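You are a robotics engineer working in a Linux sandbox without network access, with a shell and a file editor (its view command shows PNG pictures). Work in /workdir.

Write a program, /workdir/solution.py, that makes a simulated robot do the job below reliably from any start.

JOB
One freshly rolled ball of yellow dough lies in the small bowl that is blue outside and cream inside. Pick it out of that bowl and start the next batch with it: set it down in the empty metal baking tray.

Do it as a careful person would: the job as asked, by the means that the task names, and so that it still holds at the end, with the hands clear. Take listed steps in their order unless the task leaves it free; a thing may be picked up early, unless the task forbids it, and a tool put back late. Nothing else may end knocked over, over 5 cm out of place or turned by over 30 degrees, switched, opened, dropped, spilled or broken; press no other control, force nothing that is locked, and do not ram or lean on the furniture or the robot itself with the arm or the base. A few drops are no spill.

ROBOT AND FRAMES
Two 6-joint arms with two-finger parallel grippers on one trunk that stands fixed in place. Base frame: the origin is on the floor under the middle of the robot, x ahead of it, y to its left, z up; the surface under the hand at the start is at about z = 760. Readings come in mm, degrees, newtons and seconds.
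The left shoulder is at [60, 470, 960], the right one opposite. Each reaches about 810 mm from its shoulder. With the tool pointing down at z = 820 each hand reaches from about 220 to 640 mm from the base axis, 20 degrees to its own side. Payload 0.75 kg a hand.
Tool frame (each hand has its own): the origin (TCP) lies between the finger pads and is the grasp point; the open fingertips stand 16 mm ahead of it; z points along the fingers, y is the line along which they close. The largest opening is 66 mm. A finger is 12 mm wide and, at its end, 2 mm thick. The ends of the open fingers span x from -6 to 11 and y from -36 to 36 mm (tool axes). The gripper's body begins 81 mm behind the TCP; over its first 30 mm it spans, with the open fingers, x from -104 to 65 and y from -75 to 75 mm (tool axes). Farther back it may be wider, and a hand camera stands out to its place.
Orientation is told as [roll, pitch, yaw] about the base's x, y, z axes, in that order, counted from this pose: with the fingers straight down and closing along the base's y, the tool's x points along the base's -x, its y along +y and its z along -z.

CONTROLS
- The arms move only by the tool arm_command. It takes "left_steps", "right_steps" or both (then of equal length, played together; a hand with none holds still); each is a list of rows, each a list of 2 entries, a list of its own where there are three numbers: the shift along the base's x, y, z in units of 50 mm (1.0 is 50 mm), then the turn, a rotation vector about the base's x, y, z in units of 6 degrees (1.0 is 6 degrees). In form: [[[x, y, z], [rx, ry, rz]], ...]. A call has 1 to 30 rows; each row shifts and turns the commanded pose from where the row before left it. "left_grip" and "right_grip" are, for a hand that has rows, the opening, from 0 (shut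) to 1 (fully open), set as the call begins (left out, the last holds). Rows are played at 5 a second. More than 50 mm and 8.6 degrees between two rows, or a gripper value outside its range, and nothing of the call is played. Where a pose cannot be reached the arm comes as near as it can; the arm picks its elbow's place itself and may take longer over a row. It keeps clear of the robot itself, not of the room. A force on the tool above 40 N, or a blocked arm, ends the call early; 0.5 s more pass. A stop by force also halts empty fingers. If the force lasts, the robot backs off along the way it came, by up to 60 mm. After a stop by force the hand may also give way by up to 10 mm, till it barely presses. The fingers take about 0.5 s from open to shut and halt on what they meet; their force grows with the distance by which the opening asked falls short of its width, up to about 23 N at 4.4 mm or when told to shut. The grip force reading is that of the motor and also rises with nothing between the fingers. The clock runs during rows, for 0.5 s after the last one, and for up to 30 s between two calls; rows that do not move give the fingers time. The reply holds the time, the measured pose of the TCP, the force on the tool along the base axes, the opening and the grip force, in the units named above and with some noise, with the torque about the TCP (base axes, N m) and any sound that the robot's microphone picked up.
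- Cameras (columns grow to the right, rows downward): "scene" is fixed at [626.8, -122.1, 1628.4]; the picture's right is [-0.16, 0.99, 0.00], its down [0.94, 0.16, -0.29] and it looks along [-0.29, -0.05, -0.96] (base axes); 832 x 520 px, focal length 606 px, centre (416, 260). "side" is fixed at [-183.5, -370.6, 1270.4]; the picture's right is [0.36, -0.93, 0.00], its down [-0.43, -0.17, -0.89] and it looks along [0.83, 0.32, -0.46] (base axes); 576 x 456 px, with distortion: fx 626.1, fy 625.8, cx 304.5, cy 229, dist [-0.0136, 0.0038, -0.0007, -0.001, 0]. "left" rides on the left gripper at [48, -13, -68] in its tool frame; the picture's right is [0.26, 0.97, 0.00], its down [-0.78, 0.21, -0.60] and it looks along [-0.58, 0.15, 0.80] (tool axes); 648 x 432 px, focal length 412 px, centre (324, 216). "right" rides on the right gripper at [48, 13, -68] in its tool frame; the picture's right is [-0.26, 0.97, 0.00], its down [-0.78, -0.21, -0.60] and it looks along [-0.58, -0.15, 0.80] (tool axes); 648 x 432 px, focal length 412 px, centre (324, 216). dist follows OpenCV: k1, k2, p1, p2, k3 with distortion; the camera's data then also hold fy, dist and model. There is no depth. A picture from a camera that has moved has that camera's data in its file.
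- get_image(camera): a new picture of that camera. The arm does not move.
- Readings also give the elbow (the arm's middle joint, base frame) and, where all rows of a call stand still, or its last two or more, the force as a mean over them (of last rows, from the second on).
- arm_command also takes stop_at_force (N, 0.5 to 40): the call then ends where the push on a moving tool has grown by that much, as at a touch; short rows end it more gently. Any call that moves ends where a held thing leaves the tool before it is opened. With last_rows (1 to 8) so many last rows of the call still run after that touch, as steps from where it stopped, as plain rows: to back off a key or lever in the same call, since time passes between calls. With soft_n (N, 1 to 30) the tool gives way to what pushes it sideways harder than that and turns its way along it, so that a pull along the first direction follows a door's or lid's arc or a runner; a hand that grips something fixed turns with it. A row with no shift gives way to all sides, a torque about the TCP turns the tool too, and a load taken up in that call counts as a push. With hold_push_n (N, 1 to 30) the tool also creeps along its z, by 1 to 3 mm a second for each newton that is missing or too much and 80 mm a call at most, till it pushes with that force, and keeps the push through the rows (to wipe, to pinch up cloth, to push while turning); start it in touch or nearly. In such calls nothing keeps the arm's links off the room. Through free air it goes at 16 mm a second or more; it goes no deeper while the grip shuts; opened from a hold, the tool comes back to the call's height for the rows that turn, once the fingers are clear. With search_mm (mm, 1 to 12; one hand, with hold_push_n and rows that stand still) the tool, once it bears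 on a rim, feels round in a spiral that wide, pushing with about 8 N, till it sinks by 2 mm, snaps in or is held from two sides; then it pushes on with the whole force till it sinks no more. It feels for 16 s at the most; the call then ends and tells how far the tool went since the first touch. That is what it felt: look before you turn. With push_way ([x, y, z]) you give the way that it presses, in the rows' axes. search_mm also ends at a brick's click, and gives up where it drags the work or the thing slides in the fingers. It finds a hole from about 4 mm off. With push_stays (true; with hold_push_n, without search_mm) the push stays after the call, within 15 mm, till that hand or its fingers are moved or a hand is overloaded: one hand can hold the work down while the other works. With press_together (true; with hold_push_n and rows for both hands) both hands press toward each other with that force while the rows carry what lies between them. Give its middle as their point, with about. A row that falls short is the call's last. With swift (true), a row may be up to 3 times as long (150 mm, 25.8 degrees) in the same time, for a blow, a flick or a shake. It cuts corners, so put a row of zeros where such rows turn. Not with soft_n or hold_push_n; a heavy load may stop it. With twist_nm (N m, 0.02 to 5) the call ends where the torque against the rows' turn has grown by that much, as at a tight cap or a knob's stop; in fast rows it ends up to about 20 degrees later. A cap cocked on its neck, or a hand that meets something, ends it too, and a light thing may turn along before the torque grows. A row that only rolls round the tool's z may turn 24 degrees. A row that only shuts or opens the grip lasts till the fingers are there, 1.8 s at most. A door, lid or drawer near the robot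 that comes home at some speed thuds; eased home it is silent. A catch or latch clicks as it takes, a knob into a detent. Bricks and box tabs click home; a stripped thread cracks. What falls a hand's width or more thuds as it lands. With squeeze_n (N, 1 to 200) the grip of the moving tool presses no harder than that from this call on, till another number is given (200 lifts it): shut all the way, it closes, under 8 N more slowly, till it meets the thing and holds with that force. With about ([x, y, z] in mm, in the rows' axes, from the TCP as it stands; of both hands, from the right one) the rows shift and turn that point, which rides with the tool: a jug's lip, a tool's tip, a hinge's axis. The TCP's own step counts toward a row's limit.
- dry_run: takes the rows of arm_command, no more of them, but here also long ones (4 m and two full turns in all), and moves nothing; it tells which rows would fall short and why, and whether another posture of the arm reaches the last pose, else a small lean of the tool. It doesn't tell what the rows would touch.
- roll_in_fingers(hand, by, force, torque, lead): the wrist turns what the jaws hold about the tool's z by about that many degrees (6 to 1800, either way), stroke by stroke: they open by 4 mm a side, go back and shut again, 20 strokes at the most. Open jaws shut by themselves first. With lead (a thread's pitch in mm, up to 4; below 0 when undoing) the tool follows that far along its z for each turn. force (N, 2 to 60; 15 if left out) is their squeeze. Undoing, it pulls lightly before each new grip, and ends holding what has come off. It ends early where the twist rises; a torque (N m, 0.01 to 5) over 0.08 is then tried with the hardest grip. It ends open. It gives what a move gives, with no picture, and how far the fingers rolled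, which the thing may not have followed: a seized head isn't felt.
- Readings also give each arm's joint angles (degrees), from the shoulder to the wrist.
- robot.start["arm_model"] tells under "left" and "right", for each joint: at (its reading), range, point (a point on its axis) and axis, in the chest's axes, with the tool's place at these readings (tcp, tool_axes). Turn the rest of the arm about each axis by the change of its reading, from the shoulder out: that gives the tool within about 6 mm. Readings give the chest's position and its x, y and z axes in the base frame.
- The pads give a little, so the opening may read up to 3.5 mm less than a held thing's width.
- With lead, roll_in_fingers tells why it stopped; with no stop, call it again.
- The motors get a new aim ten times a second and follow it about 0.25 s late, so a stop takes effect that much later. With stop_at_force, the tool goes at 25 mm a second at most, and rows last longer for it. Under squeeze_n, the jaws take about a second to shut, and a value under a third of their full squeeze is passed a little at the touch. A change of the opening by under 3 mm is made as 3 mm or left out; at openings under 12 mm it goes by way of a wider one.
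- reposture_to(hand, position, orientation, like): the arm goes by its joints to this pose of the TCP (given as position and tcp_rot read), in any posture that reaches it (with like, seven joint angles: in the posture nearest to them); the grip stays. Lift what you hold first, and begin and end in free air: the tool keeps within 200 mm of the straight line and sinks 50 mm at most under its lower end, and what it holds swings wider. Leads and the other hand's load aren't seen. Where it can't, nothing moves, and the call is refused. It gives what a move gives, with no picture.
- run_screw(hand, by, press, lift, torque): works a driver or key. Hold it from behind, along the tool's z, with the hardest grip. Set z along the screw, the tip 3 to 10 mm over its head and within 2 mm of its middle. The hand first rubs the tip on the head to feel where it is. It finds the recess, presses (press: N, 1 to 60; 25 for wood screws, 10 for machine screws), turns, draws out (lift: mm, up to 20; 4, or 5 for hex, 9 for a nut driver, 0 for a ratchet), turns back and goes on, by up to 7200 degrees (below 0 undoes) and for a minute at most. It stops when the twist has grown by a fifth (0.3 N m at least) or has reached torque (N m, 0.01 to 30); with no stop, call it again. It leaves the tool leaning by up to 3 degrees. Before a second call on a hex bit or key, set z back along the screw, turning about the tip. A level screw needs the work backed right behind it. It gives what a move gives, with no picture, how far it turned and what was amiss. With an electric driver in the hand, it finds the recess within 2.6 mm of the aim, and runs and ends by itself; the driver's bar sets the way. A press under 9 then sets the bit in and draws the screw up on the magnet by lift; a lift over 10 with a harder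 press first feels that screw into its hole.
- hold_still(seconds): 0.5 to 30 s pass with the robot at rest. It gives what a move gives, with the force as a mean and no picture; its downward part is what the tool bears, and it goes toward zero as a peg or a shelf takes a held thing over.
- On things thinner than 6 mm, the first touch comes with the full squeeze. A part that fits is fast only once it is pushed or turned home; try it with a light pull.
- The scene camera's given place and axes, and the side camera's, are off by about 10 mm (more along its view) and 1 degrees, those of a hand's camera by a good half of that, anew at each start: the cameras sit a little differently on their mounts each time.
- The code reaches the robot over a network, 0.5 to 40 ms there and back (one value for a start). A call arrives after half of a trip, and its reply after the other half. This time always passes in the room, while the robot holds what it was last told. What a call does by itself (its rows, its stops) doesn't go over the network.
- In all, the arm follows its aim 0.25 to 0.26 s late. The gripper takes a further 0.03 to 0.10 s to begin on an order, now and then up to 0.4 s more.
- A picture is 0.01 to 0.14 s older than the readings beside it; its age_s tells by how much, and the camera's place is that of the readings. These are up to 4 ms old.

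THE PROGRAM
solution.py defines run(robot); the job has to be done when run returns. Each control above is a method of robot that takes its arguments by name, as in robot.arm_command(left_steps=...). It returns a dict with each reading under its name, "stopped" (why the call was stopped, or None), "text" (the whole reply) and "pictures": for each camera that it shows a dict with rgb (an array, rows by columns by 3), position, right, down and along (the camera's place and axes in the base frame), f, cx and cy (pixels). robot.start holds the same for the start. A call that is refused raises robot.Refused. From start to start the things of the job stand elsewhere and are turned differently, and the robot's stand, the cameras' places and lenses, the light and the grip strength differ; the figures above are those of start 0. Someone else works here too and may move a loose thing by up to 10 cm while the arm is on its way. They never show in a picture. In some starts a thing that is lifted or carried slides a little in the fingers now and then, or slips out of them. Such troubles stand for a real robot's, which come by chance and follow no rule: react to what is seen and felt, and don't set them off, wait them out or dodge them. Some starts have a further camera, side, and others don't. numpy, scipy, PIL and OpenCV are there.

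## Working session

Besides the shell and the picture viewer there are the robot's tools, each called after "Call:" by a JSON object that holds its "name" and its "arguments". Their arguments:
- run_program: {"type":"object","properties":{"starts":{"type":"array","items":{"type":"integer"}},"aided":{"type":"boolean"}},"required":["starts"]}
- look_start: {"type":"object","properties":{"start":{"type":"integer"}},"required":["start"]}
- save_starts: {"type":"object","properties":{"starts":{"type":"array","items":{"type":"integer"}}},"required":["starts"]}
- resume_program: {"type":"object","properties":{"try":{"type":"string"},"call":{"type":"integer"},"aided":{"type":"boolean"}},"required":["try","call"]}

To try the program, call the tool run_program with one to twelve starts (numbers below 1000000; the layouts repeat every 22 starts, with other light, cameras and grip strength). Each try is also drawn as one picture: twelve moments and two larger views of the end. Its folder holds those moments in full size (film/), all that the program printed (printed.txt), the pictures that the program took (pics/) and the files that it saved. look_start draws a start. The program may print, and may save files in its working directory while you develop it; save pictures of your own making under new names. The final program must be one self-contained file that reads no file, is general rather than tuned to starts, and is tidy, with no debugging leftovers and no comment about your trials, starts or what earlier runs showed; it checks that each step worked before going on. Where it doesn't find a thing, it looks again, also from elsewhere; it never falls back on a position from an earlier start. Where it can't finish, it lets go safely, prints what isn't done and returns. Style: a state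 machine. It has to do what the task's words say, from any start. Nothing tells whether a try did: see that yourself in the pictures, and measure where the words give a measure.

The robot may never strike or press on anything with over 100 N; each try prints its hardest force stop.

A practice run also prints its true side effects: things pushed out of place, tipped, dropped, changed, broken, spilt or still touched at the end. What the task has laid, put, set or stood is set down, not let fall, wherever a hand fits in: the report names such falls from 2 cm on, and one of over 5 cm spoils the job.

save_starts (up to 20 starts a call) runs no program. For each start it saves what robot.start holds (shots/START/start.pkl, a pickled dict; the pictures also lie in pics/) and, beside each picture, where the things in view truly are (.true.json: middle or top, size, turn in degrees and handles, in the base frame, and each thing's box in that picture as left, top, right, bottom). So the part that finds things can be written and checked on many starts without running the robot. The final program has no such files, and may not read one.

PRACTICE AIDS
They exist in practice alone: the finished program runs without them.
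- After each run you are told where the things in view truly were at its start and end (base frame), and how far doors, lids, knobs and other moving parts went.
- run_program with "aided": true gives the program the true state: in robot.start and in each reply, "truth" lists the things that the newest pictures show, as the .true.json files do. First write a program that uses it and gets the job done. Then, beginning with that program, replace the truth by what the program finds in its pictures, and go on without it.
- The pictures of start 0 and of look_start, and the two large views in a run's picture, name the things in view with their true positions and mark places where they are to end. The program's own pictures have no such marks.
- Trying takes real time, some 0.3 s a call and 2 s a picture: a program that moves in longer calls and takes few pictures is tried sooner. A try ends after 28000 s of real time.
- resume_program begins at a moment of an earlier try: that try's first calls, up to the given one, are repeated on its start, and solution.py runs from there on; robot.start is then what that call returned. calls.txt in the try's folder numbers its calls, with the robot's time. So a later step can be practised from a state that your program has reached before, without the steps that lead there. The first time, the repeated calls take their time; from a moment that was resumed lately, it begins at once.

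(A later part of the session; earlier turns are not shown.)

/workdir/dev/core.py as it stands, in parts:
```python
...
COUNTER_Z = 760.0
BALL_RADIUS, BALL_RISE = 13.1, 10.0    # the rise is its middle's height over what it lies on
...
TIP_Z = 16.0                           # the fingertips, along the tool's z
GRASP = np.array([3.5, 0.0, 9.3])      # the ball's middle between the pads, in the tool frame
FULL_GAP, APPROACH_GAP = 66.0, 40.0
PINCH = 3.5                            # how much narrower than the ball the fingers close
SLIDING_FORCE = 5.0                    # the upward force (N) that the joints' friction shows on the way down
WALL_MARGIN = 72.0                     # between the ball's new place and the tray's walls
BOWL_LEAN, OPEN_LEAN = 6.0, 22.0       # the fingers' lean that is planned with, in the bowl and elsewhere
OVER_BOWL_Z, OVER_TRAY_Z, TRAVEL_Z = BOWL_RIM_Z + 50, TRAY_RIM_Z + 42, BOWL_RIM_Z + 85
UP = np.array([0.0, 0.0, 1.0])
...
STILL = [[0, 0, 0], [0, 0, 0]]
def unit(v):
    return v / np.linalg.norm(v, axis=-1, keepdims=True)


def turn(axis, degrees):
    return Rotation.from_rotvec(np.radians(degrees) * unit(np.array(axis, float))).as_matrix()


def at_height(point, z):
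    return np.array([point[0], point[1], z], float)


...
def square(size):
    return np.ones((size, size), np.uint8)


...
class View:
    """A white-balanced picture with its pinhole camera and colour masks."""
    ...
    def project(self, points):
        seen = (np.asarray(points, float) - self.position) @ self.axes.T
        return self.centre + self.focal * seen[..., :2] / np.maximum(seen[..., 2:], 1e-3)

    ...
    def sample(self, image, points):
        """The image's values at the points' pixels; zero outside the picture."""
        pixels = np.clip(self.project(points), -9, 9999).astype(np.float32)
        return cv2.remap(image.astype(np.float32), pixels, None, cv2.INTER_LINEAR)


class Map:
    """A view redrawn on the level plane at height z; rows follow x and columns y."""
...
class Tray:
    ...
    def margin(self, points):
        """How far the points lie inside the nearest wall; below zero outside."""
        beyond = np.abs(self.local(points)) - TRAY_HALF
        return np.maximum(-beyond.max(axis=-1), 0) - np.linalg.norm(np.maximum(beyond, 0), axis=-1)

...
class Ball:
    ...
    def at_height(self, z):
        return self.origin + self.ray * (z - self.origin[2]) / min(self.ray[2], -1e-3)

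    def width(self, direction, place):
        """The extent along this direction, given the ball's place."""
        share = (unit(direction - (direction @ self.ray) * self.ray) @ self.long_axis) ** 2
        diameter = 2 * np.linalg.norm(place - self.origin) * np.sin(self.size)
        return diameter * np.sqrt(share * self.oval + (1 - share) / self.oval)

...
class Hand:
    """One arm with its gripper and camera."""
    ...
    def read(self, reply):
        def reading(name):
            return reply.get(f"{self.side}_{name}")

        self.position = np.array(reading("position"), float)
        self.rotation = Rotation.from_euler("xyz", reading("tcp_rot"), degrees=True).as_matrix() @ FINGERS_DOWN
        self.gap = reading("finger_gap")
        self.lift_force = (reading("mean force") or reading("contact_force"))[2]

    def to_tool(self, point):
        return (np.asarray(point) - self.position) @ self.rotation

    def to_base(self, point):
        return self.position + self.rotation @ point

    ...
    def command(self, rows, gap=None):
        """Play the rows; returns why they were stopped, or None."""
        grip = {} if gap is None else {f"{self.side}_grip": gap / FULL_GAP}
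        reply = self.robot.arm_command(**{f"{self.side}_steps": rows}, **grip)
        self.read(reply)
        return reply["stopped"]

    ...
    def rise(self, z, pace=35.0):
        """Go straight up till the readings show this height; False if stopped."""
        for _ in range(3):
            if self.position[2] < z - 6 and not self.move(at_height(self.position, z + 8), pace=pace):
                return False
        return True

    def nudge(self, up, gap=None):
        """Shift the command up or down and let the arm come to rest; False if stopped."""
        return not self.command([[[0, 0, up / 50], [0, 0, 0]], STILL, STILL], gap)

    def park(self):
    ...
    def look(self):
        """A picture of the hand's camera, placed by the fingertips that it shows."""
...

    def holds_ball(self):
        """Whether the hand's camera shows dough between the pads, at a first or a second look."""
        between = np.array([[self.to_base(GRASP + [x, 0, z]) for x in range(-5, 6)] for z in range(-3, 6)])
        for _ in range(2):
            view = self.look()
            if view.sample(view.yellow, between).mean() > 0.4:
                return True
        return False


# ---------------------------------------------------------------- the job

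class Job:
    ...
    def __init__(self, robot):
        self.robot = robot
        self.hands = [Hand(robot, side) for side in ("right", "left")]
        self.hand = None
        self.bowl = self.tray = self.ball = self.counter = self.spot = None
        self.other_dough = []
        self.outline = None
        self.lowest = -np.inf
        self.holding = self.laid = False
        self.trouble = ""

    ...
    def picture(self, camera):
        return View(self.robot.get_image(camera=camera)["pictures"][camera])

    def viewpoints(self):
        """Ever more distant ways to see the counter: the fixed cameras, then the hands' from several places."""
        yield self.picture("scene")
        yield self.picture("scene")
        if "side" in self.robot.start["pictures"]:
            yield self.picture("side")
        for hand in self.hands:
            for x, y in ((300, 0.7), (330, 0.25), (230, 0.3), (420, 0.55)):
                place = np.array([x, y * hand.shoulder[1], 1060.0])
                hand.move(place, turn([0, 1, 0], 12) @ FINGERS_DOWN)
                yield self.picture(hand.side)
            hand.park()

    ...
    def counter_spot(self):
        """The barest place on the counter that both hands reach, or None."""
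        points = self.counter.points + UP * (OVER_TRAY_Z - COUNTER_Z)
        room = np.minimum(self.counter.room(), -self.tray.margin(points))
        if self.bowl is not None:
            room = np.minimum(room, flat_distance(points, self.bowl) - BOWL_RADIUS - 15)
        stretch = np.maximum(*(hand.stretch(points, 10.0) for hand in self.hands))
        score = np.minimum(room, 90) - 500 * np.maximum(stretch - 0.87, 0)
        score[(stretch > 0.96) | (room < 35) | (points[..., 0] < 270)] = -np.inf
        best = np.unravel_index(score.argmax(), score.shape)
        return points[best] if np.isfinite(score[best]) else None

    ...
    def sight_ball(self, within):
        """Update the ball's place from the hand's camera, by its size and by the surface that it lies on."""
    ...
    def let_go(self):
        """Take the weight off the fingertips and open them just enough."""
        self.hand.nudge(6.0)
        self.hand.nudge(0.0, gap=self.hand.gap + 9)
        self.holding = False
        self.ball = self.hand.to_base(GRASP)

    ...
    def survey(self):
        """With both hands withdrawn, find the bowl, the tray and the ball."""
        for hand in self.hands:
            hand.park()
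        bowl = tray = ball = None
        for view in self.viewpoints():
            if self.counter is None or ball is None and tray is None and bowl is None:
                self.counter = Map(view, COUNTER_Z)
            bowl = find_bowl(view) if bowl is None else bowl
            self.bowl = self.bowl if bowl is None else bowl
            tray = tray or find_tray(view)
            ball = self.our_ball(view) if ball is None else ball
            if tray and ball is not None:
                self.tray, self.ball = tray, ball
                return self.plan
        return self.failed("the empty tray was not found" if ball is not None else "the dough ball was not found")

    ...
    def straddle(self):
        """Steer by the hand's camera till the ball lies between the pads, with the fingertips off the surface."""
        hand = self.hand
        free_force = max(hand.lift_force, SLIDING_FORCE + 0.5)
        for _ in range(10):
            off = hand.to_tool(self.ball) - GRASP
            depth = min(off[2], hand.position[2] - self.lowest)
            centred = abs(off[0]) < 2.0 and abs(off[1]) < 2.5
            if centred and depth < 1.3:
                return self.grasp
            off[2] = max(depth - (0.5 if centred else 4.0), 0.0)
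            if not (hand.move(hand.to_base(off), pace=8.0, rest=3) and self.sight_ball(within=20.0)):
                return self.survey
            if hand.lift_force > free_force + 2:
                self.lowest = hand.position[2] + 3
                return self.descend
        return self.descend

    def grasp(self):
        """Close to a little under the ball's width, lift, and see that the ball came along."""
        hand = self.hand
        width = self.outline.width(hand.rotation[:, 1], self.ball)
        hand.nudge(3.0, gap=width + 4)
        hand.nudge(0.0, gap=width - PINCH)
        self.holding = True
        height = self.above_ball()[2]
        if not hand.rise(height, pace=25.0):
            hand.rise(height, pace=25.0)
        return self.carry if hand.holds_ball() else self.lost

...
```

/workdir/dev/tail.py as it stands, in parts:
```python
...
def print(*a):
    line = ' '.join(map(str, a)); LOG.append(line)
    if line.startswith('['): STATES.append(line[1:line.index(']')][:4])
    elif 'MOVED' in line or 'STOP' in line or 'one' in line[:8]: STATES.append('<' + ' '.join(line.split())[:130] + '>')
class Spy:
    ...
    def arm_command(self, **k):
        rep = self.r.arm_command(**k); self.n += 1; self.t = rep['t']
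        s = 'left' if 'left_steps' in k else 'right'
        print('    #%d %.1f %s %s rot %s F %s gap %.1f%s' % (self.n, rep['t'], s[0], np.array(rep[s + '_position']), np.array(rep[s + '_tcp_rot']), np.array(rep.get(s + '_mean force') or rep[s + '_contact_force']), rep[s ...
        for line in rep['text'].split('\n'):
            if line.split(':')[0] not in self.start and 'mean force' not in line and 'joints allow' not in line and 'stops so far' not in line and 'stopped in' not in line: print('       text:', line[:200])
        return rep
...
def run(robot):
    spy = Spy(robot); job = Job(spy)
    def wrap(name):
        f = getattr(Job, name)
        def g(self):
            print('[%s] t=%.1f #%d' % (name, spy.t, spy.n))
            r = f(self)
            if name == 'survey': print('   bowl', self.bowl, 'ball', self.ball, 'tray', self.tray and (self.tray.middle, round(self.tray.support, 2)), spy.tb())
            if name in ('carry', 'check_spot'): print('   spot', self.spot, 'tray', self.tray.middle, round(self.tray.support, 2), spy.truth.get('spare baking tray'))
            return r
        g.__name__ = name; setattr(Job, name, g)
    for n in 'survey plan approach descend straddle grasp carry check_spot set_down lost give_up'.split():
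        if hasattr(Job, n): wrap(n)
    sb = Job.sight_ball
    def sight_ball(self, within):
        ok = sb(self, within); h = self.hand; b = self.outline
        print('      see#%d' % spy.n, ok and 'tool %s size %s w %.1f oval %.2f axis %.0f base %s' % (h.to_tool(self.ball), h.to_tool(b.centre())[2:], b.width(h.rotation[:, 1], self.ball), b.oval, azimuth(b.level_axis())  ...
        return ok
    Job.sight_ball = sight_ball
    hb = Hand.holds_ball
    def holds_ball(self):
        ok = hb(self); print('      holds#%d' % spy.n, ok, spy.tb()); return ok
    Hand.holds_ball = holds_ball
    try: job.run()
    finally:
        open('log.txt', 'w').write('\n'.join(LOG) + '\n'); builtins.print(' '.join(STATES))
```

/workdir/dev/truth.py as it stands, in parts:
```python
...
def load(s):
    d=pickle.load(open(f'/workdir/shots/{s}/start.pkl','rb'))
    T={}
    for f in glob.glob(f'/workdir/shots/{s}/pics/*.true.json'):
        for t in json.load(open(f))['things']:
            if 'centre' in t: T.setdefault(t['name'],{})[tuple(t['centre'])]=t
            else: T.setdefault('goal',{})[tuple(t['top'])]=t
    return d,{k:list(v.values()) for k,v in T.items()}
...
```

Call:
{"name": "resume_program", "arguments": {"try": "016_start24", "call": 15, "aided": true}}

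```text
start 24: the program ran to its end; ended at 36 s after 20 calls; force stops 0; side effects: ball is still touched; picture: runs/017_start24/film.png
truly, at the start (base frame, mm): dough ball middle [400.0, -140.0, 778.0]; spare baking tray top [543.0, 151.0, 763.0], turned -8.0 degrees; small bowl middle [400.0, -140.0, 794.0], turned -90.0 degrees; dough ball middle [650.0, -166.0, 774.0]; spare baking tray middle [543.0, 151.0, 774.0], turned -8.0 degrees; dough ball middle [662.0, -210.0, 773.0]; dough ball middle [661.0, -261.0, 774.0]; dough ball middle [699.0, -167.0, 774.0]; dough ball middle [614.0, -353.0, 773.0]; dough ball middle [697.0, -206.0, 772.0]; tray of dough balls middle [666.0, -275.0, 774.0], turned -87.0 degrees; dough ball middle [661.0, -305.0, 772.0]; dough ball middle [702.0, -247.0, 773.0]
truly, at the end (base frame, mm): dough ball middle [402.0, -141.0, 778.0]; spare baking tray top [543.0, 151.0, 763.0], turned -8.0 degrees; small bowl middle [395.0, -136.0, 794.0], turned -90.0 degrees; dough ball middle [650.0, -166.0, 774.0]; dough ball middle [662.0, -210.0, 773.0]; dough ball middle [661.0, -261.0, 774.0]; tray of dough balls middle [666.0, -275.0, 774.0], turned -87.0 degrees; dough ball middle [699.0, -167.0, 774.0]; dough ball middle [614.0, -353.0, 773.0]; dough ball middle [697.0, -206.0, 772.0]; dough ball middle [661.0, -305.0, 772.0]; dough ball middle [702.0, -247.0, 773.0]; spare baking tray middle [543.0, 151.0, 774.0], turned -8.0 degrees; dough ball middle [661.0, -356.0, 774.0]; dough ball middle [740.0, -160.0, 773.0]; dough ball middle [707.0, -303.0, 773.0]
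[401.1, -138.8, 787.7]
up3 20.2 [ 401.1 -139.2  787.5] [0.0, -0.3] F [1.6 2.6 2.5] 39.9 0.0 [[400.0, -140.0, 778.0], [400.0, -140.0, 794.0]]
open 21.1 [ 400.  -141.1  785.3] [-0.1, -0.1] F [4.7 5.  2.5] 36.0 0.1 
pre 22.0 [ 399.6 -140.8  785.2] [0.0, -0.1] F [3.1 3.4 1.5] 31.1 0.2 
close 23.3 [ 399.4 -140.9  785. ] [0.2, -0.1] F [1.6 2.6 1.4] 23.1 0.6 
s 24.0 [ 399.4 -141.   785. ] [0.2, 0.0] F [1.4 2.2 1.3] 23.1 0.1 
s 25.3 [ 399.4 -141.1  784.8] [0.2, 0.0] F [1.1 2.  1.2] 23.1 0.0 [[400.0, -140.0, 778.0], [400.0, -140.0, 794.0]]
open 26.3 [ 400.5 -142.   785. ] [0.1, 0.0] F [ 0.1 -0.2  2.5] 36.0 0.0 
pre 27.2 [ 400.1 -141.7  784.9] [-0.1, 0.0] F [-1.9 -2.2  1.1] 24.1 0.3 
close 29.0 [ 400.  -141.7  784.8] [0.0, 0.0] F [-1.  -1.   1.1] 22.0 0.1 
s 29.7 [ 400.  -141.7  784.8] [0.0, 0.0] F [-1.8 -2.1  0.9] 22.0 0.1 
s 31.0 [ 399.9 -141.9  785. ] [0.0, 0.0] F [-1.4 -1.9  0.9] 22.0 0.0 [[401.0, -140.0, 778.0], [399.0, -139.0, 794.0]]
open 31.9 [ 401.1 -142.9  785. ] [0.0, 0.0] F [ 0.8 -0.5  2.5] 35.7 0.1 
pre 32.6 [ 400.  -142.   785.2] [0.2, 0.0] F [-0.6 -0.9  1.6] 26.9 0.0 
close 33.7 [ 400.3 -142.3  785.1] [0.0, 0.0] F [-1.4 -1.6  0.9] 18.9 0.8 
s 34.4 [ 400.2 -142.3  785.1] [0.0, 0.0] F [-1.4 -2.4  1. ] 18.9 0.3 
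s 35.7 [ 400.1 -142.3  785. ] [0.0, 0.0] F [-1.4 -2.1  0.9] 18.9 0.3 [[402.0, -141.0, 778.0], [395.0, -136.0, 794.0]]
```

```bash
cd /workdir && cat dev/core.py > solution.py; cat >> solution.py <<'EOF'
GRASP = np.array([5.0, 0.0, 10.0])
class Rig(Job):
    MOST_VISITS=40
    n=0; out=[]
    def closing_line(self):
        o=self.ball-self.hand.shoulder
        return turn(UP, (45,-45)[self.n%2]) @ o
    def grasp(self):
        h=self.hand; s=h.side; R=self.robot
        def go(gap=None, rows=[STILL]):
            k={} if gap is None else {s+'_grip':gap/66}
            r=R.arm_command(**{s+'_steps':rows}, **k); h.read(r)
            return r['t'], r[s+'_finger_gap'], r[s+'_grip_force']
        w=self.outline.width(h.rotation[:,1], self.ball)
        z0=h.position[2]; target=round(w-3.5)
        h.nudge(9.0); h.nudge(0.0,target+8); t0,_,_=go()
        self.sight_ball(20.); p=h.to_tool(self.ball); z1=h.position[2]
        t,g,f=go(target,[STILL]*3)
        rs=[go() for _ in range(5)]
        print('w%.1f x%.0f z%.1f dz%.1f %.1f Fz%.0f %d>%.1f/%.1f %.1fs F%.2f'%(w,p[0],p[2],z1-z0,h.position[2]-z0,h.lift_force,target,g,rs[-1][1],t-t0,np.mean([f]+[r[2] for r in rs])))
        go(36); h.rise(850); self.n+=1
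        return self.descend if self.n<10 else None
def run(robot): Rig(robot).run()
EOF
```

```text
(no output)
```

Call:
{"name": "run_program", "arguments": {"starts": [24,25,15], "aided": true}}

```text
start 24: the program ran to its end; ended at 209 s after 213 calls; force stops 0; side effects: none; picture: runs/018_start24/film.png
truly, at the start (base frame, mm): dough ball middle [400.0, -140.0, 778.0]; spare baking tray top [543.0, 151.0, 763.0], turned -8.0 degrees; small bowl middle [400.0, -140.0, 794.0], turned -90.0 degrees; dough ball middle [650.0, -166.0, 774.0]; spare baking tray middle [543.0, 151.0, 774.0], turned -8.0 degrees; dough ball middle [662.0, -210.0, 773.0]; dough ball middle [661.0, -261.0, 774.0]; dough ball middle [699.0, -167.0, 774.0]; dough ball middle [614.0, -353.0, 773.0]; dough ball middle [697.0, -206.0, 772.0]; tray of dough balls middle [666.0, -275.0, 774.0], turned -87.0 degrees; dough ball middle [661.0, -305.0, 772.0]; dough ball middle [702.0, -247.0, 773.0]
truly, at the end (base frame, mm): dough ball middle [382.0, -170.0, 778.0]; spare baking tray top [543.0, 151.0, 763.0], turned -8.0 degrees; small bowl middle [393.0, -153.0, 794.0], turned -91.0 degrees; dough ball middle [650.0, -166.0, 774.0]; dough ball middle [662.0, -210.0, 773.0]; dough ball middle [661.0, -261.0, 774.0]; dough ball middle [614.0, -353.0, 773.0]; tray of dough balls middle [666.0, -275.0, 774.0], turned -87.0 degrees; dough ball middle [661.0, -305.0, 772.0]; dough ball middle [699.0, -167.0, 774.0]; dough ball middle [697.0, -206.0, 772.0]; dough ball middle [702.0, -247.0, 773.0]; dough ball middle [661.0, -356.0, 774.0]; dough ball middle [707.0, -303.0, 773.0]; dough ball middle [740.0, -160.0, 773.0]; spare baking tray middle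 [543.0, 151.0, 774.0], turned -8.0 degrees
w25.1 x2 z10.0 dz0.5 0.6 Fz-2 22>22.0/22.0 1.5s F0.42
w27.7 x1 z10.7 dz0.5 1.7 Fz-2 24>24.1/24.1 2.0s F0.28
w24.9 x3 z10.0 dz-0.1 0.2 Fz-1 21>21.3/21.3 1.7s F0.10
w30.9 x2 z7.9 dz-0.2 0.1 Fz-4 27>27.6/27.6 1.7s F0.08
w19.9 x3 z8.8 dz0.5 0.8 Fz-1 16>15.7/15.7 1.2s F0.53
w29.4 x2 z7.5 dz0.1 0.1 Fz-2 26>25.9/25.9 1.2s F0.28
w20.0 x2 z8.6 dz-0.1 0.3 Fz-3 16>15.7/15.7 1.4s F0.48
w29.4 x3 z8.6 dz0.2 0.3 Fz-3 26>25.5/25.5 1.4s F0.50
w19.7 x3 z15.5 dz0.6 0.5 Fz-1 16>16.8/16.8 1.7s F0.05
w30.2 x2 z12.2 dz-0.4 0.0 Fz-4 27>26.9/26.9 1.2s F0.30

start 25: the program ran to its end; ended at 234 s after 207 calls; force stops 0; side effects: none; picture: runs/018_start25/film.png
truly, at the start (base frame, mm): dough ball middle [400.0, -140.0, 778.0]; spare baking tray top [622.0, 242.0, 763.0], turned 90.0 degrees; small bowl middle [400.0, -140.0, 794.0], turned -90.0 degrees; dough ball middle [650.0, -166.0, 774.0]; spare baking tray middle [622.0, 242.0, 774.0], turned 90.0 degrees; dough ball middle [662.0, -210.0, 773.0]
truly, at the end (base frame, mm): dough ball middle [377.0, -169.0, 777.0]; spare baking tray top [622.0, 242.0, 763.0], turned 90.0 degrees; small bowl middle [389.0, -155.0, 794.0], turned -90.0 degrees; dough ball middle [650.0, -166.0, 774.0]; dough ball middle [662.0, -210.0, 773.0]; dough ball middle [661.0, -261.0, 774.0]; dough ball middle [614.0, -353.0, 773.0]; tray of dough balls middle [666.0, -275.0, 774.0], turned -87.0 degrees; dough ball middle [661.0, -305.0, 772.0]; dough ball middle [699.0, -167.0, 774.0]; dough ball middle [697.0, -206.0, 772.0]; dough ball middle [702.0, -247.0, 773.0]; dough ball middle [661.0, -356.0, 774.0]; dough ball middle [707.0, -303.0, 773.0]; dough ball middle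 [740.0, -160.0, 773.0]; dough ball middle [752.0, -201.0, 774.0]
truly, parts that move: countertop oven timer dial turns from 0 (shut) to 270 (open) degrees: 0 at the start, 0 to 0 on the way, 0 at the end
w25.3 x2 z10.9 dz0.0 0.3 Fz-1 22>22.0/22.0 1.3s F0.45
w28.1 x3 z9.4 dz-0.8 -0.7 Fz-1 25>25.1/25.1 1.4s F0.22
w24.8 x2 z10.8 dz-0.2 -0.1 Fz0 21>21.1/21.1 6.0s F0.17
w27.8 x3 z8.4 dz-0.1 -0.1 Fz-0 24>24.2/24.2 6.0s F0.15
w24.5 x2 z9.6 dz-0.3 0.0 Fz0 21>21.3/21.3 6.1s F0.42
w27.4 x4 z7.8 dz0.5 0.8 Fz-0 24>24.4/24.4 1.2s F0.27
w24.3 x2 z8.1 dz-1.7 -1.4 Fz-0 21>21.3/21.3 6.0s F0.33
w27.2 x4 z9.3 dz-0.1 -0.4 Fz-0 24>24.2/24.2 6.1s F0.12
w24.3 x4 z9.3 dz-1.1 -0.5 Fz-3 21>20.9/20.9 1.5s F0.25
w27.2 x4 z11.2 dz0.0 -0.1 Fz-0 24>24.0/24.0 1.2s F0.35

start 15: the program ran to its end; ended at 227 s after 213 calls; force stops 0; side effects: none; picture: runs/018_start15/film.png
truly, at the start (base frame, mm): dough ball middle [400.0, -140.0, 778.0]; spare baking tray top [553.0, 132.0, 763.0], turned 89.0 degrees; small bowl middle [400.0, -140.0, 794.0], turned -90.0 degrees; spare baking tray middle [553.0, 132.0, 774.0], turned 89.0 degrees; dough ball middle [650.0, -166.0, 774.0]; dough ball middle [662.0, -210.0, 773.0]; dough ball middle [614.0, -353.0, 773.0]; dough ball middle [661.0, -261.0, 774.0]; dough ball middle [661.0, -305.0, 772.0]; tray of dough balls middle [666.0, -275.0, 774.0], turned -87.0 degrees; dough ball middle [697.0, -206.0, 772.0]; dough ball middle [699.0, -167.0, 774.0]; dough ball middle [661.0, -356.0, 774.0]; dough ball middle [702.0, -247.0, 773.0]; dough ball middle [707.0, -303.0, 773.0]; dough ball middle [740.0, -160.0, 773.0]
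truly, at the end (base frame, mm): dough ball middle [379.0, -158.0, 778.0]; spare baking tray top [553.0, 132.0, 763.0], turned 89.0 degrees; small bowl middle [390.0, -147.0, 794.0], turned -95.0 degrees; dough ball middle [650.0, -166.0, 774.0]; dough ball middle [662.0, -210.0, 773.0]; dough ball middle [661.0, -261.0, 774.0]; dough ball middle [614.0, -353.0, 773.0]; tray of dough balls middle [666.0, -275.0, 774.0], turned -87.0 degrees; dough ball middle [661.0, -305.0, 772.0]; dough ball middle [699.0, -167.0, 774.0]; dough ball middle [697.0, -206.0, 772.0]; dough ball middle [702.0, -247.0, 773.0]; spare baking tray middle [553.0, 132.0, 774.0], turned 89.0 degrees; dough ball middle [661.0, -356.0, 774.0]; dough ball middle [707.0, -303.0, 773.0]; dough ball middle [740.0, -160.0, 773.0]
truly, parts that move: countertop oven timer dial turns from 0 (shut) to 270 (open) degrees: 0 at the start, 0 to 0 on the way, 0 at the end
w25.1 x2 z9.2 dz0.6 0.9 Fz-0 22>22.3/22.3 1.3s F0.12
w28.3 x3 z10.1 dz-0.2 0.0 Fz-0 25>25.2/25.2 6.0s F0.18
w23.2 x1 z10.8 dz1.7 2.6 Fz-0 20>20.3/20.3 6.0s F0.18
w28.0 x3 z10.4 dz-0.3 -0.2 Fz-0 25>25.3/25.3 6.0s F0.23
w23.6 x2 z9.4 dz-0.3 0.5 Fz-0 20>20.3/20.3 6.0s F0.25
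w28.0 x3 z10.2 dz0.0 0.0 Fz-1 25>25.1/25.1 1.7s F0.05
w27.2 x3 z10.1 dz0.3 0.7 Fz-3 24>23.9/23.9 1.4s F0.07
w22.0 x3 z10.6 dz0.3 0.2 Fz-0 19>18.8/18.8 1.4s F0.25
w27.2 x6 z10.4 dz0.0 -0.1 Fz-3 24>23.7/23.7 1.2s F0.22
w21.8 x4 z10.6 dz0.2 0.5 Fz-1 18>17.6/17.6 1.2s F0.45
```

```bash
cd /workdir && python3 - <<'EOF'
s=open('dev/core.py').read()
def rep(a,b):
    global s
    assert s.count(a)==1,(s.count(a),a)
    s=s.replace(a,b)
rep('''GRASP = np.array([3.5, 0.0, 9.3])      # the ball's''','''GRASP = np.array([4.0, 0.0, 9.5])      # the ball's''')
rep('''SLIDING_FORCE = 5.0                    # the upward force (N) that the joints' friction shows on the way down
''','''HOLDING_FORCE = 0.14                   # the least mean grip force (N) of fingers that press on dough
SLIDING_FORCE = 5.0                    # the upward force (N) that the joints' friction shows on the way down
SLACK, DRIFT = 9.0, 2.5                # the rise of the command that unloads that friction; the hand's drift inward
''')
rep('''        self.gap = reading("finger_gap")
''','''        self.gap, self.grip_force = reading("finger_gap"), reading("grip_force")
''')
rep('''{f"{self.side}_grip": gap / FULL_GAP}''','''{f"{self.side}_grip": min(round(gap) / FULL_GAP, 1.0)}''')
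rep('''    def nudge(self, up, gap=None):
        """Shift the command up or down and let the arm come to rest; False if stopped."""
        return not self.command([[[0, 0, up / 50], [0, 0, 0]], STILL, STILL], gap)
''','''    def nudge(self, up):
        """Shift the command up or down and let the arm come to rest; False if stopped."""
        return not self.command([[[0, 0, up / 50], [0, 0, 0]], STILL, STILL])

    def pinch(self, gap):
        """Close to this opening from a wider one and stay where the fingers stop; whether they then press."""
        self.command([STILL], gap + 8)
        self.command([STILL], gap)
        self.command([STILL], self.gap if abs(self.gap - round(gap)) > 1 else None)
        forces = []
        for _ in range(8):
            self.command([STILL])
            forces.append(self.grip_force)
        return np.mean(forces) > HOLDING_FORCE
''')
rep('''        """Whether the hand's camera shows dough between the pads, at a first or a second look."""
        between = np.array([[self.to_base(GRASP + [x, 0, z]) for x in range(-5, 6)] for z in range(-3, 6)])
        for _ in range(2):
            view = self.look()
            if view.sample(view.yellow, between).mean() > 0.4:
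                return True
        return False
''','''        """Whether the hand's camera shows dough that fills the gap between the pads, at a first or a second look."""
        between = np.array([[self.to_base(GRASP + [x, 0, z]) for x in range(-8, 9)] for z in range(-6, 8)])
        for _ in range(2):
            view = self.look()
            yellow = cv2.morphologyEx(view.yellow.astype(np.uint8), cv2.MORPH_CLOSE, square(9))
            radius = view.sample(cv2.distanceTransform(yellow, cv2.DIST_L2, 5), between).max()
            if 2 * radius / view.focal * np.linalg.norm(GRASP - self.camera[0]) > 0.75 * min(self.gap, 23.0):
                return True
        return False
''')
rep('''        self.bowl = self.tray = self.ball = self.counter = self.spot = None
''','''        self.overview = self.bowl = self.tray = self.ball = self.spot = None
''')
rep('''        yield self.picture("scene")
        yield self.picture("scene")
        if "side"''','''        for _ in range(2):
            self.overview = self.picture("scene")
            yield self.overview
        if "side"''')
rep('''        points = self.counter.points + UP * (OVER_TRAY_Z - COUNTER_Z)
        room = np.minimum(self.counter.room(), -self.tray.margin(points))
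''','''        counter = Map(self.overview, COUNTER_Z)
        points = counter.points + UP * (OVER_TRAY_Z - COUNTER_Z)
        room = np.minimum(counter.room(), -self.tray.margin(points))
''')
rep('''            if self.counter is None or ball is None and tray is None and bowl is None:
                self.counter = Map(view, COUNTER_Z)
''','')
rep('''        self.hand.nudge(6.0)
        self.hand.nudge(0.0, gap=self.hand.gap + 9)
''','''        self.hand.nudge(SLACK + 3)
        self.hand.command([STILL] * 2, self.hand.gap + 9)
''')
rep('''            off = hand.to_tool(self.ball) - GRASP
''','''            off = hand.to_tool(self.ball + DRIFT * unit(at_height(self.ball - hand.shoulder, 0))) - GRASP
''')
rep('''        """Close to a little under the ball's width, lift, and see that the ball came along."""
        hand = self.hand
        width = self.outline.width(hand.rotation[:, 1], self.ball)
        hand.nudge(3.0, gap=width + 4)
        hand.nudge(0.0, gap=width - PINCH)
        self.holding = True
''','''        """Close to a little under the ball's width, or further till it is felt; lift, and see that it came along."""
        hand = self.hand
        gap = self.outline.width(hand.rotation[:, 1], self.ball) - PINCH
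        hand.nudge(SLACK)
        for _ in range(3):
            if hand.pinch(gap):
                break
            gap = min(hand.gap, gap + 0.5) - 2
        self.holding = True
''')
open('dev/core.py','w').write(s)
t=open('dev/tail.py').read()
t=t.replace("""gap %.1f%s' % (self.n""","""gap %.1f f %.1f%s' % (self.n""").replace("""rep[s + '_finger_gap'], ' STOP""","""rep[s + '_finger_gap'], rep[s + '_grip_force'], ' STOP""")
t=t.replace("""    try: job.run()""","""    pi = Hand.pinch
    def pinch(self, gap):
        ok = pi(self, gap); print('      pinch %.1f -> %.1f' % (gap, self.gap), ok); STATES.append('p%d' % ok); return ok
    Hand.pinch = pinch
    try: job.run()""")
t=t.replace("""    if line.startswith('['): STATES.append(line[1:line.index(']')][:4])""","""    if line.startswith('['): STATES.append({'survey': 'S', 'plan': 'P', 'approach': 'A', 'descend': 'D', 'straddle': 'st', 'grasp': 'G', 'carry': 'C', 'check_spot': 'k', 'set_down': 'set'}.get(line[1:line.index(']')], line[:8]))""")
open('dev/tail.py','w').write(t)
EOF
cat dev/core.py dev/tail.py > solution.py
cat > dev/test_hold.py <<'EOF'
# offline check of the holding measure on logged pictures
import sys,glob,json,re,cv2,numpy as np
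sys.path.insert(0,'dev'); import core
from core import *
res=[]
for d in sorted(glob.glob(sys.argv[1])):
    try: log=open(d+'/log.txt').read().split('\n')
    except: continue
    calls=[l.split() for l in open(d+'/calls.txt')]
    imgs=[int(c[0]) for c in calls if c[-1]=='get_image']
    files=[f for f in sorted(glob.glob(d+'/pics/*.png')) if '/000_' not in f]
    if len(files)!=len(imgs): print('mismatch',d,len(files),len(imgs)); continue
    F=dict(zip(imgs,files)); gap=pos=None
    for l in log:
        m=re.match(r'\s+#\d+ \S+ (\w) \[(.*?)\].*gap (\S+)',l)
        if m: gap=float(m[3]); pos=np.array(m[2].split(),float)
        m=re.match(r'\s+holds#(\d+) (\w+) T (?:\[(.*?)\])?',l)
        if m:
            f=F[int(m[1])]; held=bool(m[3]) and np.linalg.norm(np.array(m[3].split(),float)-pos)<30
            side='left' if 'left' in f else 'right'; sg=-1 if side=='left' else 1
            pic=dict(rgb=cv2.imread(f)[...,::-1],f=json.load(open(f[:-3]+'json'))['f'],cx=324,cy=216,position=[48,13*sg,-68],right=[-.26*sg,.97,0],down=[-.78,-.21*sg,-.6],along=[-.58,-.15*sg,.8])
            v=View(pic)
            between=np.array([[GRASP+[x,0,z] for x in range(-8,9)] for z in range(-6,8)])
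            y=cv2.morphologyEx(v.yellow.astype(np.uint8),cv2.MORPH_CLOSE,square(9))
            r=v.sample(cv2.distanceTransform(y,cv2.DIST_L2,5),between).max()
            res.append((held,2*r/v.focal*np.linalg.norm(GRASP-v.position)/min(gap,23),f))
H=sorted((r[1],r[2]) for r in res if r[0]); N=sorted((r[1],r[2]) for r in res if not r[0])
print(len(H),'held lowest',[(round(a,2),b) for a,b in H[:5]],'median',np.median([h[0] for h in H]))
print(len(N),'not held highest',[(round(a,2),b) for a,b in N[-5:]])
EOF
python3 dev/test_hold.py 'runs/0[01][09]_*'
```

```text
42 held lowest [(np.float64(0.54), 'runs/010_start21/pics/068_left.png'), (np.float64(0.55), 'runs/010_start11/pics/026_right.png'), (np.float64(0.61), 'runs/010_start21/pics/063_left.png'), (np.float64(0.62), 'runs/010_start8/pics/019_right.png'), (np.float64(0.66), 'runs/010_start11/pics/021_right.png')] median 0.9431986650227395
5 not held highest [(np.float64(0.0), 'runs/010_start10/pics/070_left.png'), (np.float64(0.0), 'runs/010_start15/pics/024_right.png'), (np.float64(0.0), 'runs/010_start15/pics/047_right.png'), (np.float64(0.0), 'runs/010_start12/pics/063_left.png'), (np.float64(0.31), 'runs/010_start10/pics/063_left.png')]
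```

```bash
cd /workdir && python3 - <<'EOF'
import sys,cv2,numpy as np
sys.path.insert(0,'dev')
from core import *
ims=[]
for f in ['runs/010_start21/pics/068_left.png','runs/010_start11/pics/026_right.png','runs/010_start8/pics/019_right.png','runs/010_start10/pics/063_left.png']:
    sg=-1 if 'left' in f else 1
    v=View(dict(rgb=cv2.imread(f)[...,::-1],f=412,cx=324,cy=216,position=[48,13*sg,-68],right=[-.26*sg,.97,0],down=[-.78,-.21*sg,-.6],along=[-.58,-.15*sg,.8]))
    im=cv2.imread(f); c=cv2.findContours(v.yellow.astype(np.uint8),cv2.RETR_LIST,cv2.CHAIN_APPROX_NONE)[0]
    cv2.drawContours(im,c,-1,(0,0,255),1)
    for p in v.project(np.array([GRASP+[x,0,z] for x in (-8,0,8) for z in (-6,0,7)])): cv2.circle(im,tuple(int(a) for a in p),2,(255,0,0),-1)
    ims.append(im[30:330,170:480])
cv2.imwrite('/tmp/a.png',np.hstack(ims))
EOF
```

```text
(no output)
```

View /tmp/a.png

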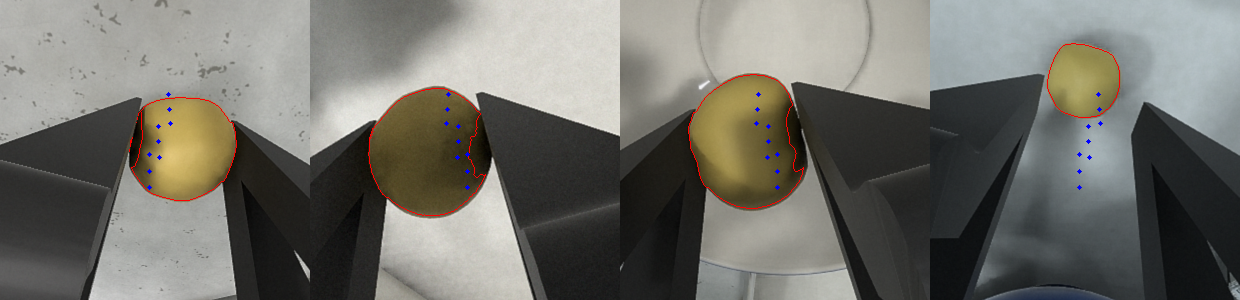

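```bash
cd /workdir && python3 - <<'EOF'
s=open('dev/core.py').read()
a=s.index('    def holds_ball(self):'); b=s.index('# ---------------------------------------------------------------- the job')
s=s[:a]+'''    def dough_between_pads(self):
        """The diameter of the largest disc of dough that the hand's camera shows around the pads' middle."""
        view = self.look()
        yellow = cv2.morphologyEx(view.yellow.astype(np.uint8), cv2.MORPH_CLOSE, square(9))
        between = np.array([[self.to_base(GRASP + [x, y, z]) for x in range(-6, 7) for y in (-2, 0, 2)]
                            for z in range(-5, 7)])
        radius = view.sample(cv2.distanceTransform(yellow, cv2.DIST_L2, 5), between).max()
        return 2 * radius / view.focal * np.linalg.norm(GRASP - self.camera[0])

    def holds_ball(self):
        return any(self.dough_between_pads() > BALL_RADIUS for _ in range(2))


'''+s[b:]
open('dev/core.py','w').write(s)
t=open('dev/tail.py').read()
t=t.replace("""    pi = Hand.pinch""","""    db = Hand.dough_between_pads
    def dough_between_pads(self):
        d = db(self); print('      dough %.1f' % d); return d
    Hand.dough_between_pads = dough_between_pads
    pi = Hand.pinch""")
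open('dev/tail.py','w').write(t)
EOF
cat dev/core.py dev/tail.py > solution.py; python3 -c "import solution"
```

```text
(no output)
```

Call:
{"name": "run_program", "arguments": {"starts": [30,31,32,33,34,35,36,37,38,39,40,41], "aided": true}}

```text
start 30: the program ran to its end; ended at 50 s after 44 calls; force stops 0; side effects: none; picture: runs/019_start30/film.png
truly, at the start (base frame, mm): dough ball middle [400.0, -340.0, 778.0]; spare baking tray top [541.0, -47.0, 763.0], turned -85.0 degrees; small bowl middle [400.0, -340.0, 794.0], turned -90.0 degrees; spare baking tray middle [541.0, -47.0, 774.0], turned -85.0 degrees; dough ball middle [650.0, -366.0, 774.0]; dough ball middle [662.0, -409.0, 773.0]; dough ball middle [661.0, -461.0, 774.0]; dough ball middle [614.0, -552.0, 773.0]; tray of dough balls middle [666.0, -474.0, 774.0], turned -87.0 degrees; dough ball middle [661.0, -505.0, 772.0]; dough ball middle [697.0, -406.0, 772.0]; dough ball middle [699.0, -367.0, 774.0]; dough ball middle [702.0, -447.0, 773.0]; dough ball middle [661.0, -555.0, 774.0]; dough ball middle [707.0, -503.0, 773.0]; dough ball middle [740.0, -360.0, 773.0]
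truly, at the end (base frame, mm): dough ball middle [486.0, -97.0, 772.0]; spare baking tray top [540.0, -47.0, 763.0], turned -85.0 degrees; small bowl middle [400.0, -340.0, 794.0], turned -90.0 degrees; dough ball middle [614.0, -552.0, 773.0]
S P A D st G p1 C k set S P <Done: the dough ball lies in the empty baking tray.>

start 31: the program ran to its end; ended at 108 s after 91 calls; force stops 0; side effects: none; picture: runs/019_start31/film.png
truly, at the start (base frame, mm): dough ball middle [400.0, -40.0, 778.0]; spare baking tray top [545.0, 286.0, 763.0], turned -87.0 degrees; small bowl middle [400.0, -40.0, 794.0], turned -90.0 degrees; spare baking tray middle [545.0, 286.0, 774.0], turned -87.0 degrees; dough ball middle [650.0, -66.0, 774.0]; dough ball middle [662.0, -109.0, 773.0]; dough ball middle [614.0, -252.0, 773.0]; dough ball middle [661.0, -161.0, 774.0]; tray of dough balls middle [666.0, -174.0, 774.0], turned -87.0 degrees; dough ball middle [661.0, -205.0, 772.0]; dough ball middle [699.0, -67.0, 774.0]; dough ball middle [697.0, -106.0, 772.0]; dough ball middle [702.0, -147.0, 773.0]; dough ball middle [661.0, -255.0, 774.0]; dough ball middle [707.0, -203.0, 773.0]
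truly, at the end (base frame, mm): dough ball middle [558.0, 302.0, 771.0]; spare baking tray top [545.0, 286.0, 763.0], turned -87.0 degrees; spare baking tray middle [545.0, 286.0, 774.0], turned -87.0 degrees
S P A D st G p1 C k set S P A D st G p1 C k set S P <Done: the dough ball lies in the empty baking tray.>

start 32: the program ran to its end; ended at 111 s after 96 calls; force stops 0; side effects: none; picture: runs/019_start32/film.png
truly, at the start (base frame, mm): dough ball middle [450.0, -90.0, 778.0]; spare baking tray top [591.0, 157.0, 763.0], turned -178.0 degrees; small bowl middle [450.0, -90.0, 794.0], turned -90.0 degrees; spare baking tray middle [591.0, 157.0, 774.0], turned -178.0 degrees
truly, at the end (base frame, mm): dough ball middle [554.0, 228.0, 772.0]; spare baking tray top [591.0, 158.0, 763.0], turned -178.0 degrees; small bowl middle [450.0, -90.0, 794.0], turned -90.0 degrees
S P A D st G p1 C k set S P A D st G p1 C k set S P <Done: the dough ball lies in the empty baking tray.>

start 33: the program ran to its end; ended at 103 s after 86 calls; force stops 0; side effects: none; picture: runs/019_start33/film.png
truly, at the start (base frame, mm): dough ball middle [400.0, -40.0, 778.0]; spare baking tray top [547.0, 229.0, 763.0], turned 180.0 degrees; small bowl middle [400.0, -40.0, 794.0], turned -90.0 degrees; spare baking tray middle [547.0, 229.0, 774.0], turned 180.0 degrees; dough ball middle [650.0, -66.0, 774.0]; dough ball middle [662.0, -109.0, 773.0]; dough ball middle [661.0, -161.0, 774.0]; dough ball middle [614.0, -252.0, 773.0]; tray of dough balls middle [666.0, -174.0, 774.0], turned -87.0 degrees; dough ball middle [661.0, -205.0, 772.0]; dough ball middle [699.0, -67.0, 774.0]; dough ball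 middle [697.0, -106.0, 772.0]; dough ball middle [702.0, -147.0, 773.0]; dough ball middle [661.0, -255.0, 774.0]; dough ball middle [707.0, -203.0, 773.0]; dough ball middle [740.0, -60.0, 773.0]
truly, at the end (base frame, mm): dough ball middle [545.0, 236.0, 772.0]; spare baking tray top [547.0, 229.0, 763.0], turned 180.0 degrees; spare baking tray middle [547.0, 229.0, 774.0], turned 180.0 degrees; countertop oven timer dial middle [643.0, 659.0, 1025.0], turned to 0.0 degrees (shut 0.0, open 270.0)
truly, parts that move: countertop oven timer dial turns from 0 (shut) to 270 (open) degrees: 0 at the start, 0 to 0 on the way, 0 at the end
S P A D st G p1 C k set S P A D st G p1 C k set S P <Done: the dough ball lies in the empty baking tray.>

start 34: the program ran to its end; ended at 106 s after 93 calls; force stops 0; side effects: none; picture: runs/019_start34/film.png
truly, at the start (base frame, mm): dough ball middle [400.0, -140.0, 778.0]; spare baking tray top [541.0, 128.0, 763.0], turned 95.0 degrees; small bowl middle [400.0, -140.0, 794.0], turned -90.0 degrees; dough ball middle [650.0, -166.0, 774.0]; dough ball middle [614.0, -353.0, 773.0]; dough ball middle [662.0, -210.0, 773.0]; spare baking tray middle [541.0, 128.0, 774.0], turned 95.0 degrees; dough ball middle [661.0, -261.0, 774.0]; dough ball middle [661.0, -305.0, 772.0]; tray of dough balls middle [666.0, -275.0, 774.0], turned -87.0 degrees; dough ball middle [697.0, -206.0, 772.0]; dough ball middle [699.0, -167.0, 774.0]; dough ball middle [661.0, -356.0, 774.0]; dough ball middle [702.0, -247.0, 773.0]; dough ball middle [707.0, -303.0, 773.0]; dough ball middle [673.0, -403.0, 774.0]
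truly, at the end (base frame, mm): dough ball middle [522.0, 161.0, 773.0]; spare baking tray top [541.0, 128.0, 763.0], turned 95.0 degrees; small bowl middle [400.0, -140.0, 794.0], turned -90.0 degrees; countertop oven timer dial middle [643.0, 558.0, 1025.0], turned to 0.0 degrees (shut 0.0, open 270.0); dough ball middle [614.0, -353.0, 773.0]
truly, parts that move: countertop oven timer dial turns from 0 (shut) to 270 (open) degrees: 0 at the start, 0 to 0 on the way, 0 at the end
S P A D st G p1 C k set S P A D st G p1 C k set S P <Done: the dough ball lies in the empty baking tray.>

start 35: the program ran to its end; ended at 53 s after 45 calls; force stops 0; side effects: none; picture: runs/019_start35/film.png
truly, at the start (base frame, mm): dough ball middle [400.0, -340.0, 778.0]; spare baking tray top [570.0, 13.0, 763.0], turned -93.0 degrees; small bowl middle [400.0, -340.0, 794.0], turned -90.0 degrees; dough ball middle [650.0, -366.0, 774.0]; dough ball middle [662.0, -410.0, 773.0]; dough ball middle [614.0, -553.0, 773.0]; dough ball middle [661.0, -461.0, 774.0]; spare baking tray middle [570.0, 13.0, 774.0], turned -93.0 degrees; tray of dough balls middle [666.0, -475.0, 774.0], turned -87.0 degrees; dough ball middle [661.0, -505.0, 772.0]; dough ball middle [697.0, -406.0, 772.0]; dough ball middle [699.0, -367.0, 774.0]; dough ball middle [702.0, -447.0, 773.0]; dough ball middle [661.0, -556.0, 774.0]; dough ball middle [707.0, -503.0, 773.0]; dough ball middle [740.0, -360.0, 773.0]
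truly, at the end (base frame, mm): dough ball middle [494.0, -43.0, 772.0]; spare baking tray top [568.0, 13.0, 763.0], turned -93.0 degrees; small bowl middle [400.0, -340.0, 794.0], turned -90.0 degrees; dough ball middle [614.0, -553.0, 773.0]
S P A D st G p1 C k set S P <Done: the dough ball lies in the empty baking tray.>

start 36: the program ran to its end; ended at 111 s after 95 calls; force stops 0; side effects: none; picture: runs/019_start36/film.png
truly, at the start (base frame, mm): dough ball middle [400.0, -140.0, 778.0]; spare baking tray top [630.0, 232.0, 763.0], turned 73.0 degrees; small bowl middle [400.0, -140.0, 794.0], turned -90.0 degrees; dough ball middle [650.0, -166.0, 774.0]; dough ball middle [662.0, -209.0, 773.0]; spare baking tray middle [630.0, 232.0, 774.0], turned 73.0 degrees; dough ball middle [661.0, -261.0, 774.0]; dough ball middle [699.0, -167.0, 774.0]; dough ball middle [614.0, -352.0, 773.0]; dough ball middle [697.0, -206.0, 772.0]; tray of dough balls middle [666.0, -274.0, 774.0], turned -87.0 degrees; dough ball middle [661.0, -305.0, 772.0]; dough ball middle [702.0, -247.0, 773.0]
truly, at the end (base frame, mm): dough ball middle [598.0, 284.0, 772.0]; spare baking tray top [629.0, 231.0, 763.0], turned 73.0 degrees; small bowl middle [400.0, -140.0, 794.0], turned -90.0 degrees; dough ball middle [614.0, -352.0, 773.0]
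S P A D st G p1 C k set S P A D st G p1 C k set S P <Done: the dough ball lies in the empty baking tray.>

start 37: the program ran to its end; ended at 106 s after 93 calls; force stops 0; side effects: none; picture: runs/019_start37/film.png
truly, at the start (base frame, mm): dough ball middle [400.0, -140.0, 778.0]; spare baking tray top [553.0, 132.0, 763.0], turned 89.0 degrees; small bowl middle [400.0, -140.0, 794.0], turned -90.0 degrees; spare baking tray middle [553.0, 132.0, 774.0], turned 89.0 degrees
truly, at the end (base frame, mm): dough ball middle [531.0, 152.0, 771.0]; spare baking tray top [553.0, 133.0, 763.0], turned 89.0 degrees; small bowl middle [400.0, -140.0, 794.0], turned -90.0 degrees; dough ball middle [614.0, -353.0, 773.0]
S P A D st G p1 C k set S P A D st G p1 C k set S P <Done: the dough ball lies in the empty baking tray.>

start 38: the program ran to its end; ended at 105 s after 90 calls; force stops 0; side effects: none; picture: runs/019_start38/film.png
truly, at the start (base frame, mm): dough ball middle [400.0, -40.0, 778.0]; spare baking tray top [562.0, 313.0, 763.0], turned 0.0 degrees; small bowl middle [400.0, -40.0, 794.0], turned -90.0 degrees; dough ball middle [650.0, -66.0, 774.0]; spare baking tray middle [562.0, 313.0, 774.0], turned 0.0 degrees; dough ball middle [662.0, -110.0, 773.0]; dough ball middle [661.0, -161.0, 774.0]; dough ball middle [614.0, -253.0, 773.0]; tray of dough balls middle [666.0, -175.0, 774.0], turned -87.0 degrees; dough ball middle [699.0, -67.0, 774.0]; dough ball middle [697.0, -106.0, 772.0]; dough ball middle [661.0, -205.0, 772.0]; dough ball middle [702.0, -147.0, 773.0]; dough ball middle [661.0, -256.0, 774.0]; dough ball middle [740.0, -60.0, 773.0]; dough ball middle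 [707.0, -203.0, 773.0]
truly, at the end (base frame, mm): dough ball middle [563.0, 310.0, 771.0]; spare baking tray top [562.0, 313.0, 763.0], turned 0.0 degrees; spare baking tray middle [562.0, 313.0, 774.0], turned 0.0 degrees
S P A D st G p1 C k set S P A D st G p1 C k set S P <Done: the dough ball lies in the empty baking tray.>

start 39: the program ran to its end; ended at 103 s after 89 calls; force stops 0; side effects: none; picture: runs/019_start39/film.png
truly, at the start (base frame, mm): dough ball middle [400.0, -140.0, 778.0]; spare baking tray top [546.0, 152.0, 763.0], turned 4.0 degrees; small bowl middle [400.0, -140.0, 794.0], turned -90.0 degrees; spare baking tray middle [546.0, 152.0, 774.0], turned 4.0 degrees; dough ball middle [650.0, -166.0, 774.0]; dough ball middle [662.0, -210.0, 773.0]; dough ball middle [614.0, -353.0, 773.0]
truly, at the end (base frame, mm): dough ball middle [530.0, 174.0, 773.0]; spare baking tray top [546.0, 152.0, 763.0], turned 4.0 degrees; small bowl middle [400.0, -140.0, 794.0], turned -90.0 degrees; dough ball middle [614.0, -353.0, 773.0]
S P A D st G p1 C k set S P A D st G p1 C k set S P <Done: the dough ball lies in the empty baking tray.>

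start 40: the program ran to its end; ended at 110 s after 95 calls; force stops 0; side effects: none; picture: runs/019_start40/film.png
truly, at the start (base frame, mm): dough ball middle [400.0, -140.0, 778.0]; spare baking tray top [534.0, 237.0, 763.0], turned -166.0 degrees; small bowl middle [400.0, -140.0, 794.0], turned -90.0 degrees; spare baking tray middle [534.0, 237.0, 774.0], turned -166.0 degrees; dough ball middle [650.0, -166.0, 774.0]; dough ball middle [662.0, -209.0, 773.0]; dough ball middle [661.0, -261.0, 774.0]; dough ball middle [614.0, -352.0, 773.0]; tray of dough balls middle [666.0, -274.0, 774.0], turned -87.0 degrees; dough ball middle [699.0, -167.0, 774.0]; dough ball middle [661.0, -305.0, 772.0]; dough ball middle [697.0, -206.0, 772.0]
truly, at the end (base frame, mm): dough ball middle [559.0, 215.0, 771.0]; spare baking tray top [534.0, 239.0, 763.0], turned -166.0 degrees; small bowl middle [400.0, -140.0, 794.0], turned -90.0 degrees; countertop oven timer dial middle [643.0, 559.0, 1025.0], turned to 0.0 degrees (shut 0.0, open 270.0); spare baking tray middle [534.0, 239.0, 774.0], turned -166.0 degrees; dough ball middle [614.0, -352.0, 773.0]
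truly, parts that move: countertop oven timer dial turns from 0 (shut) to 270 (open) degrees: 0 at the start, 0 to 0 on the way, 0 at the end
S P A D st G p1 C k set S P A D st G p1 C k set S P <Done: the dough ball lies in the empty baking tray.>

start 41: the program ran to its end; ended at 53 s after 45 calls; force stops 0; side effects: none; picture: runs/019_start41/film.png
truly, at the start (base frame, mm): dough ball middle [400.0, -340.0, 778.0]; spare baking tray top [540.0, 21.0, 763.0], turned 14.0 degrees; small bowl middle [400.0, -340.0, 794.0], turned -90.0 degrees; spare baking tray middle [540.0, 21.0, 774.0], turned 14.0 degrees; dough ball middle [650.0, -366.0, 774.0]; dough ball middle [662.0, -409.0, 773.0]; dough ball middle [661.0, -461.0, 774.0]; dough ball middle [614.0, -552.0, 773.0]; countertop oven timer dial middle [643.0, 358.0, 1025.0], turned to 0.0 degrees (shut 0.0, open 270.0); tray of dough balls middle [666.0, -474.0, 774.0], turned -87.0 degrees; dough ball middle [661.0, -505.0, 772.0]; dough ball middle [699.0, -367.0, 774.0]; dough ball middle [697.0, -406.0, 772.0]; dough ball middle [702.0, -447.0, 773.0]
truly, at the end (base frame, mm): dough ball middle [488.0, -53.0, 772.0]; spare baking tray top [538.0, 21.0, 763.0], turned 14.0 degrees; small bowl middle [400.0, -340.0, 794.0], turned -90.0 degrees; countertop oven timer dial middle [643.0, 358.0, 1025.0], turned to 0.0 degrees (shut 0.0, open 270.0); dough ball middle [614.0, -552.0, 773.0]; countertop oven door middle [658.0, 639.0, 1083.0], turned to -0.0 degrees (shut 0.0, open 88.0)
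truly, parts that move: countertop oven timer dial turns from 0 (shut) to 270 (open) degrees: 0 at the start, 0 to 0 on the way, 0 at the end; countertop oven door turns from 0 (shut) to 88 (open) degrees: -0 at the start, -0 to -0 on the way, -0 at the end
S P A D st G p1 C k set S P <Done: the dough ball lies in the empty baking tray.>
```

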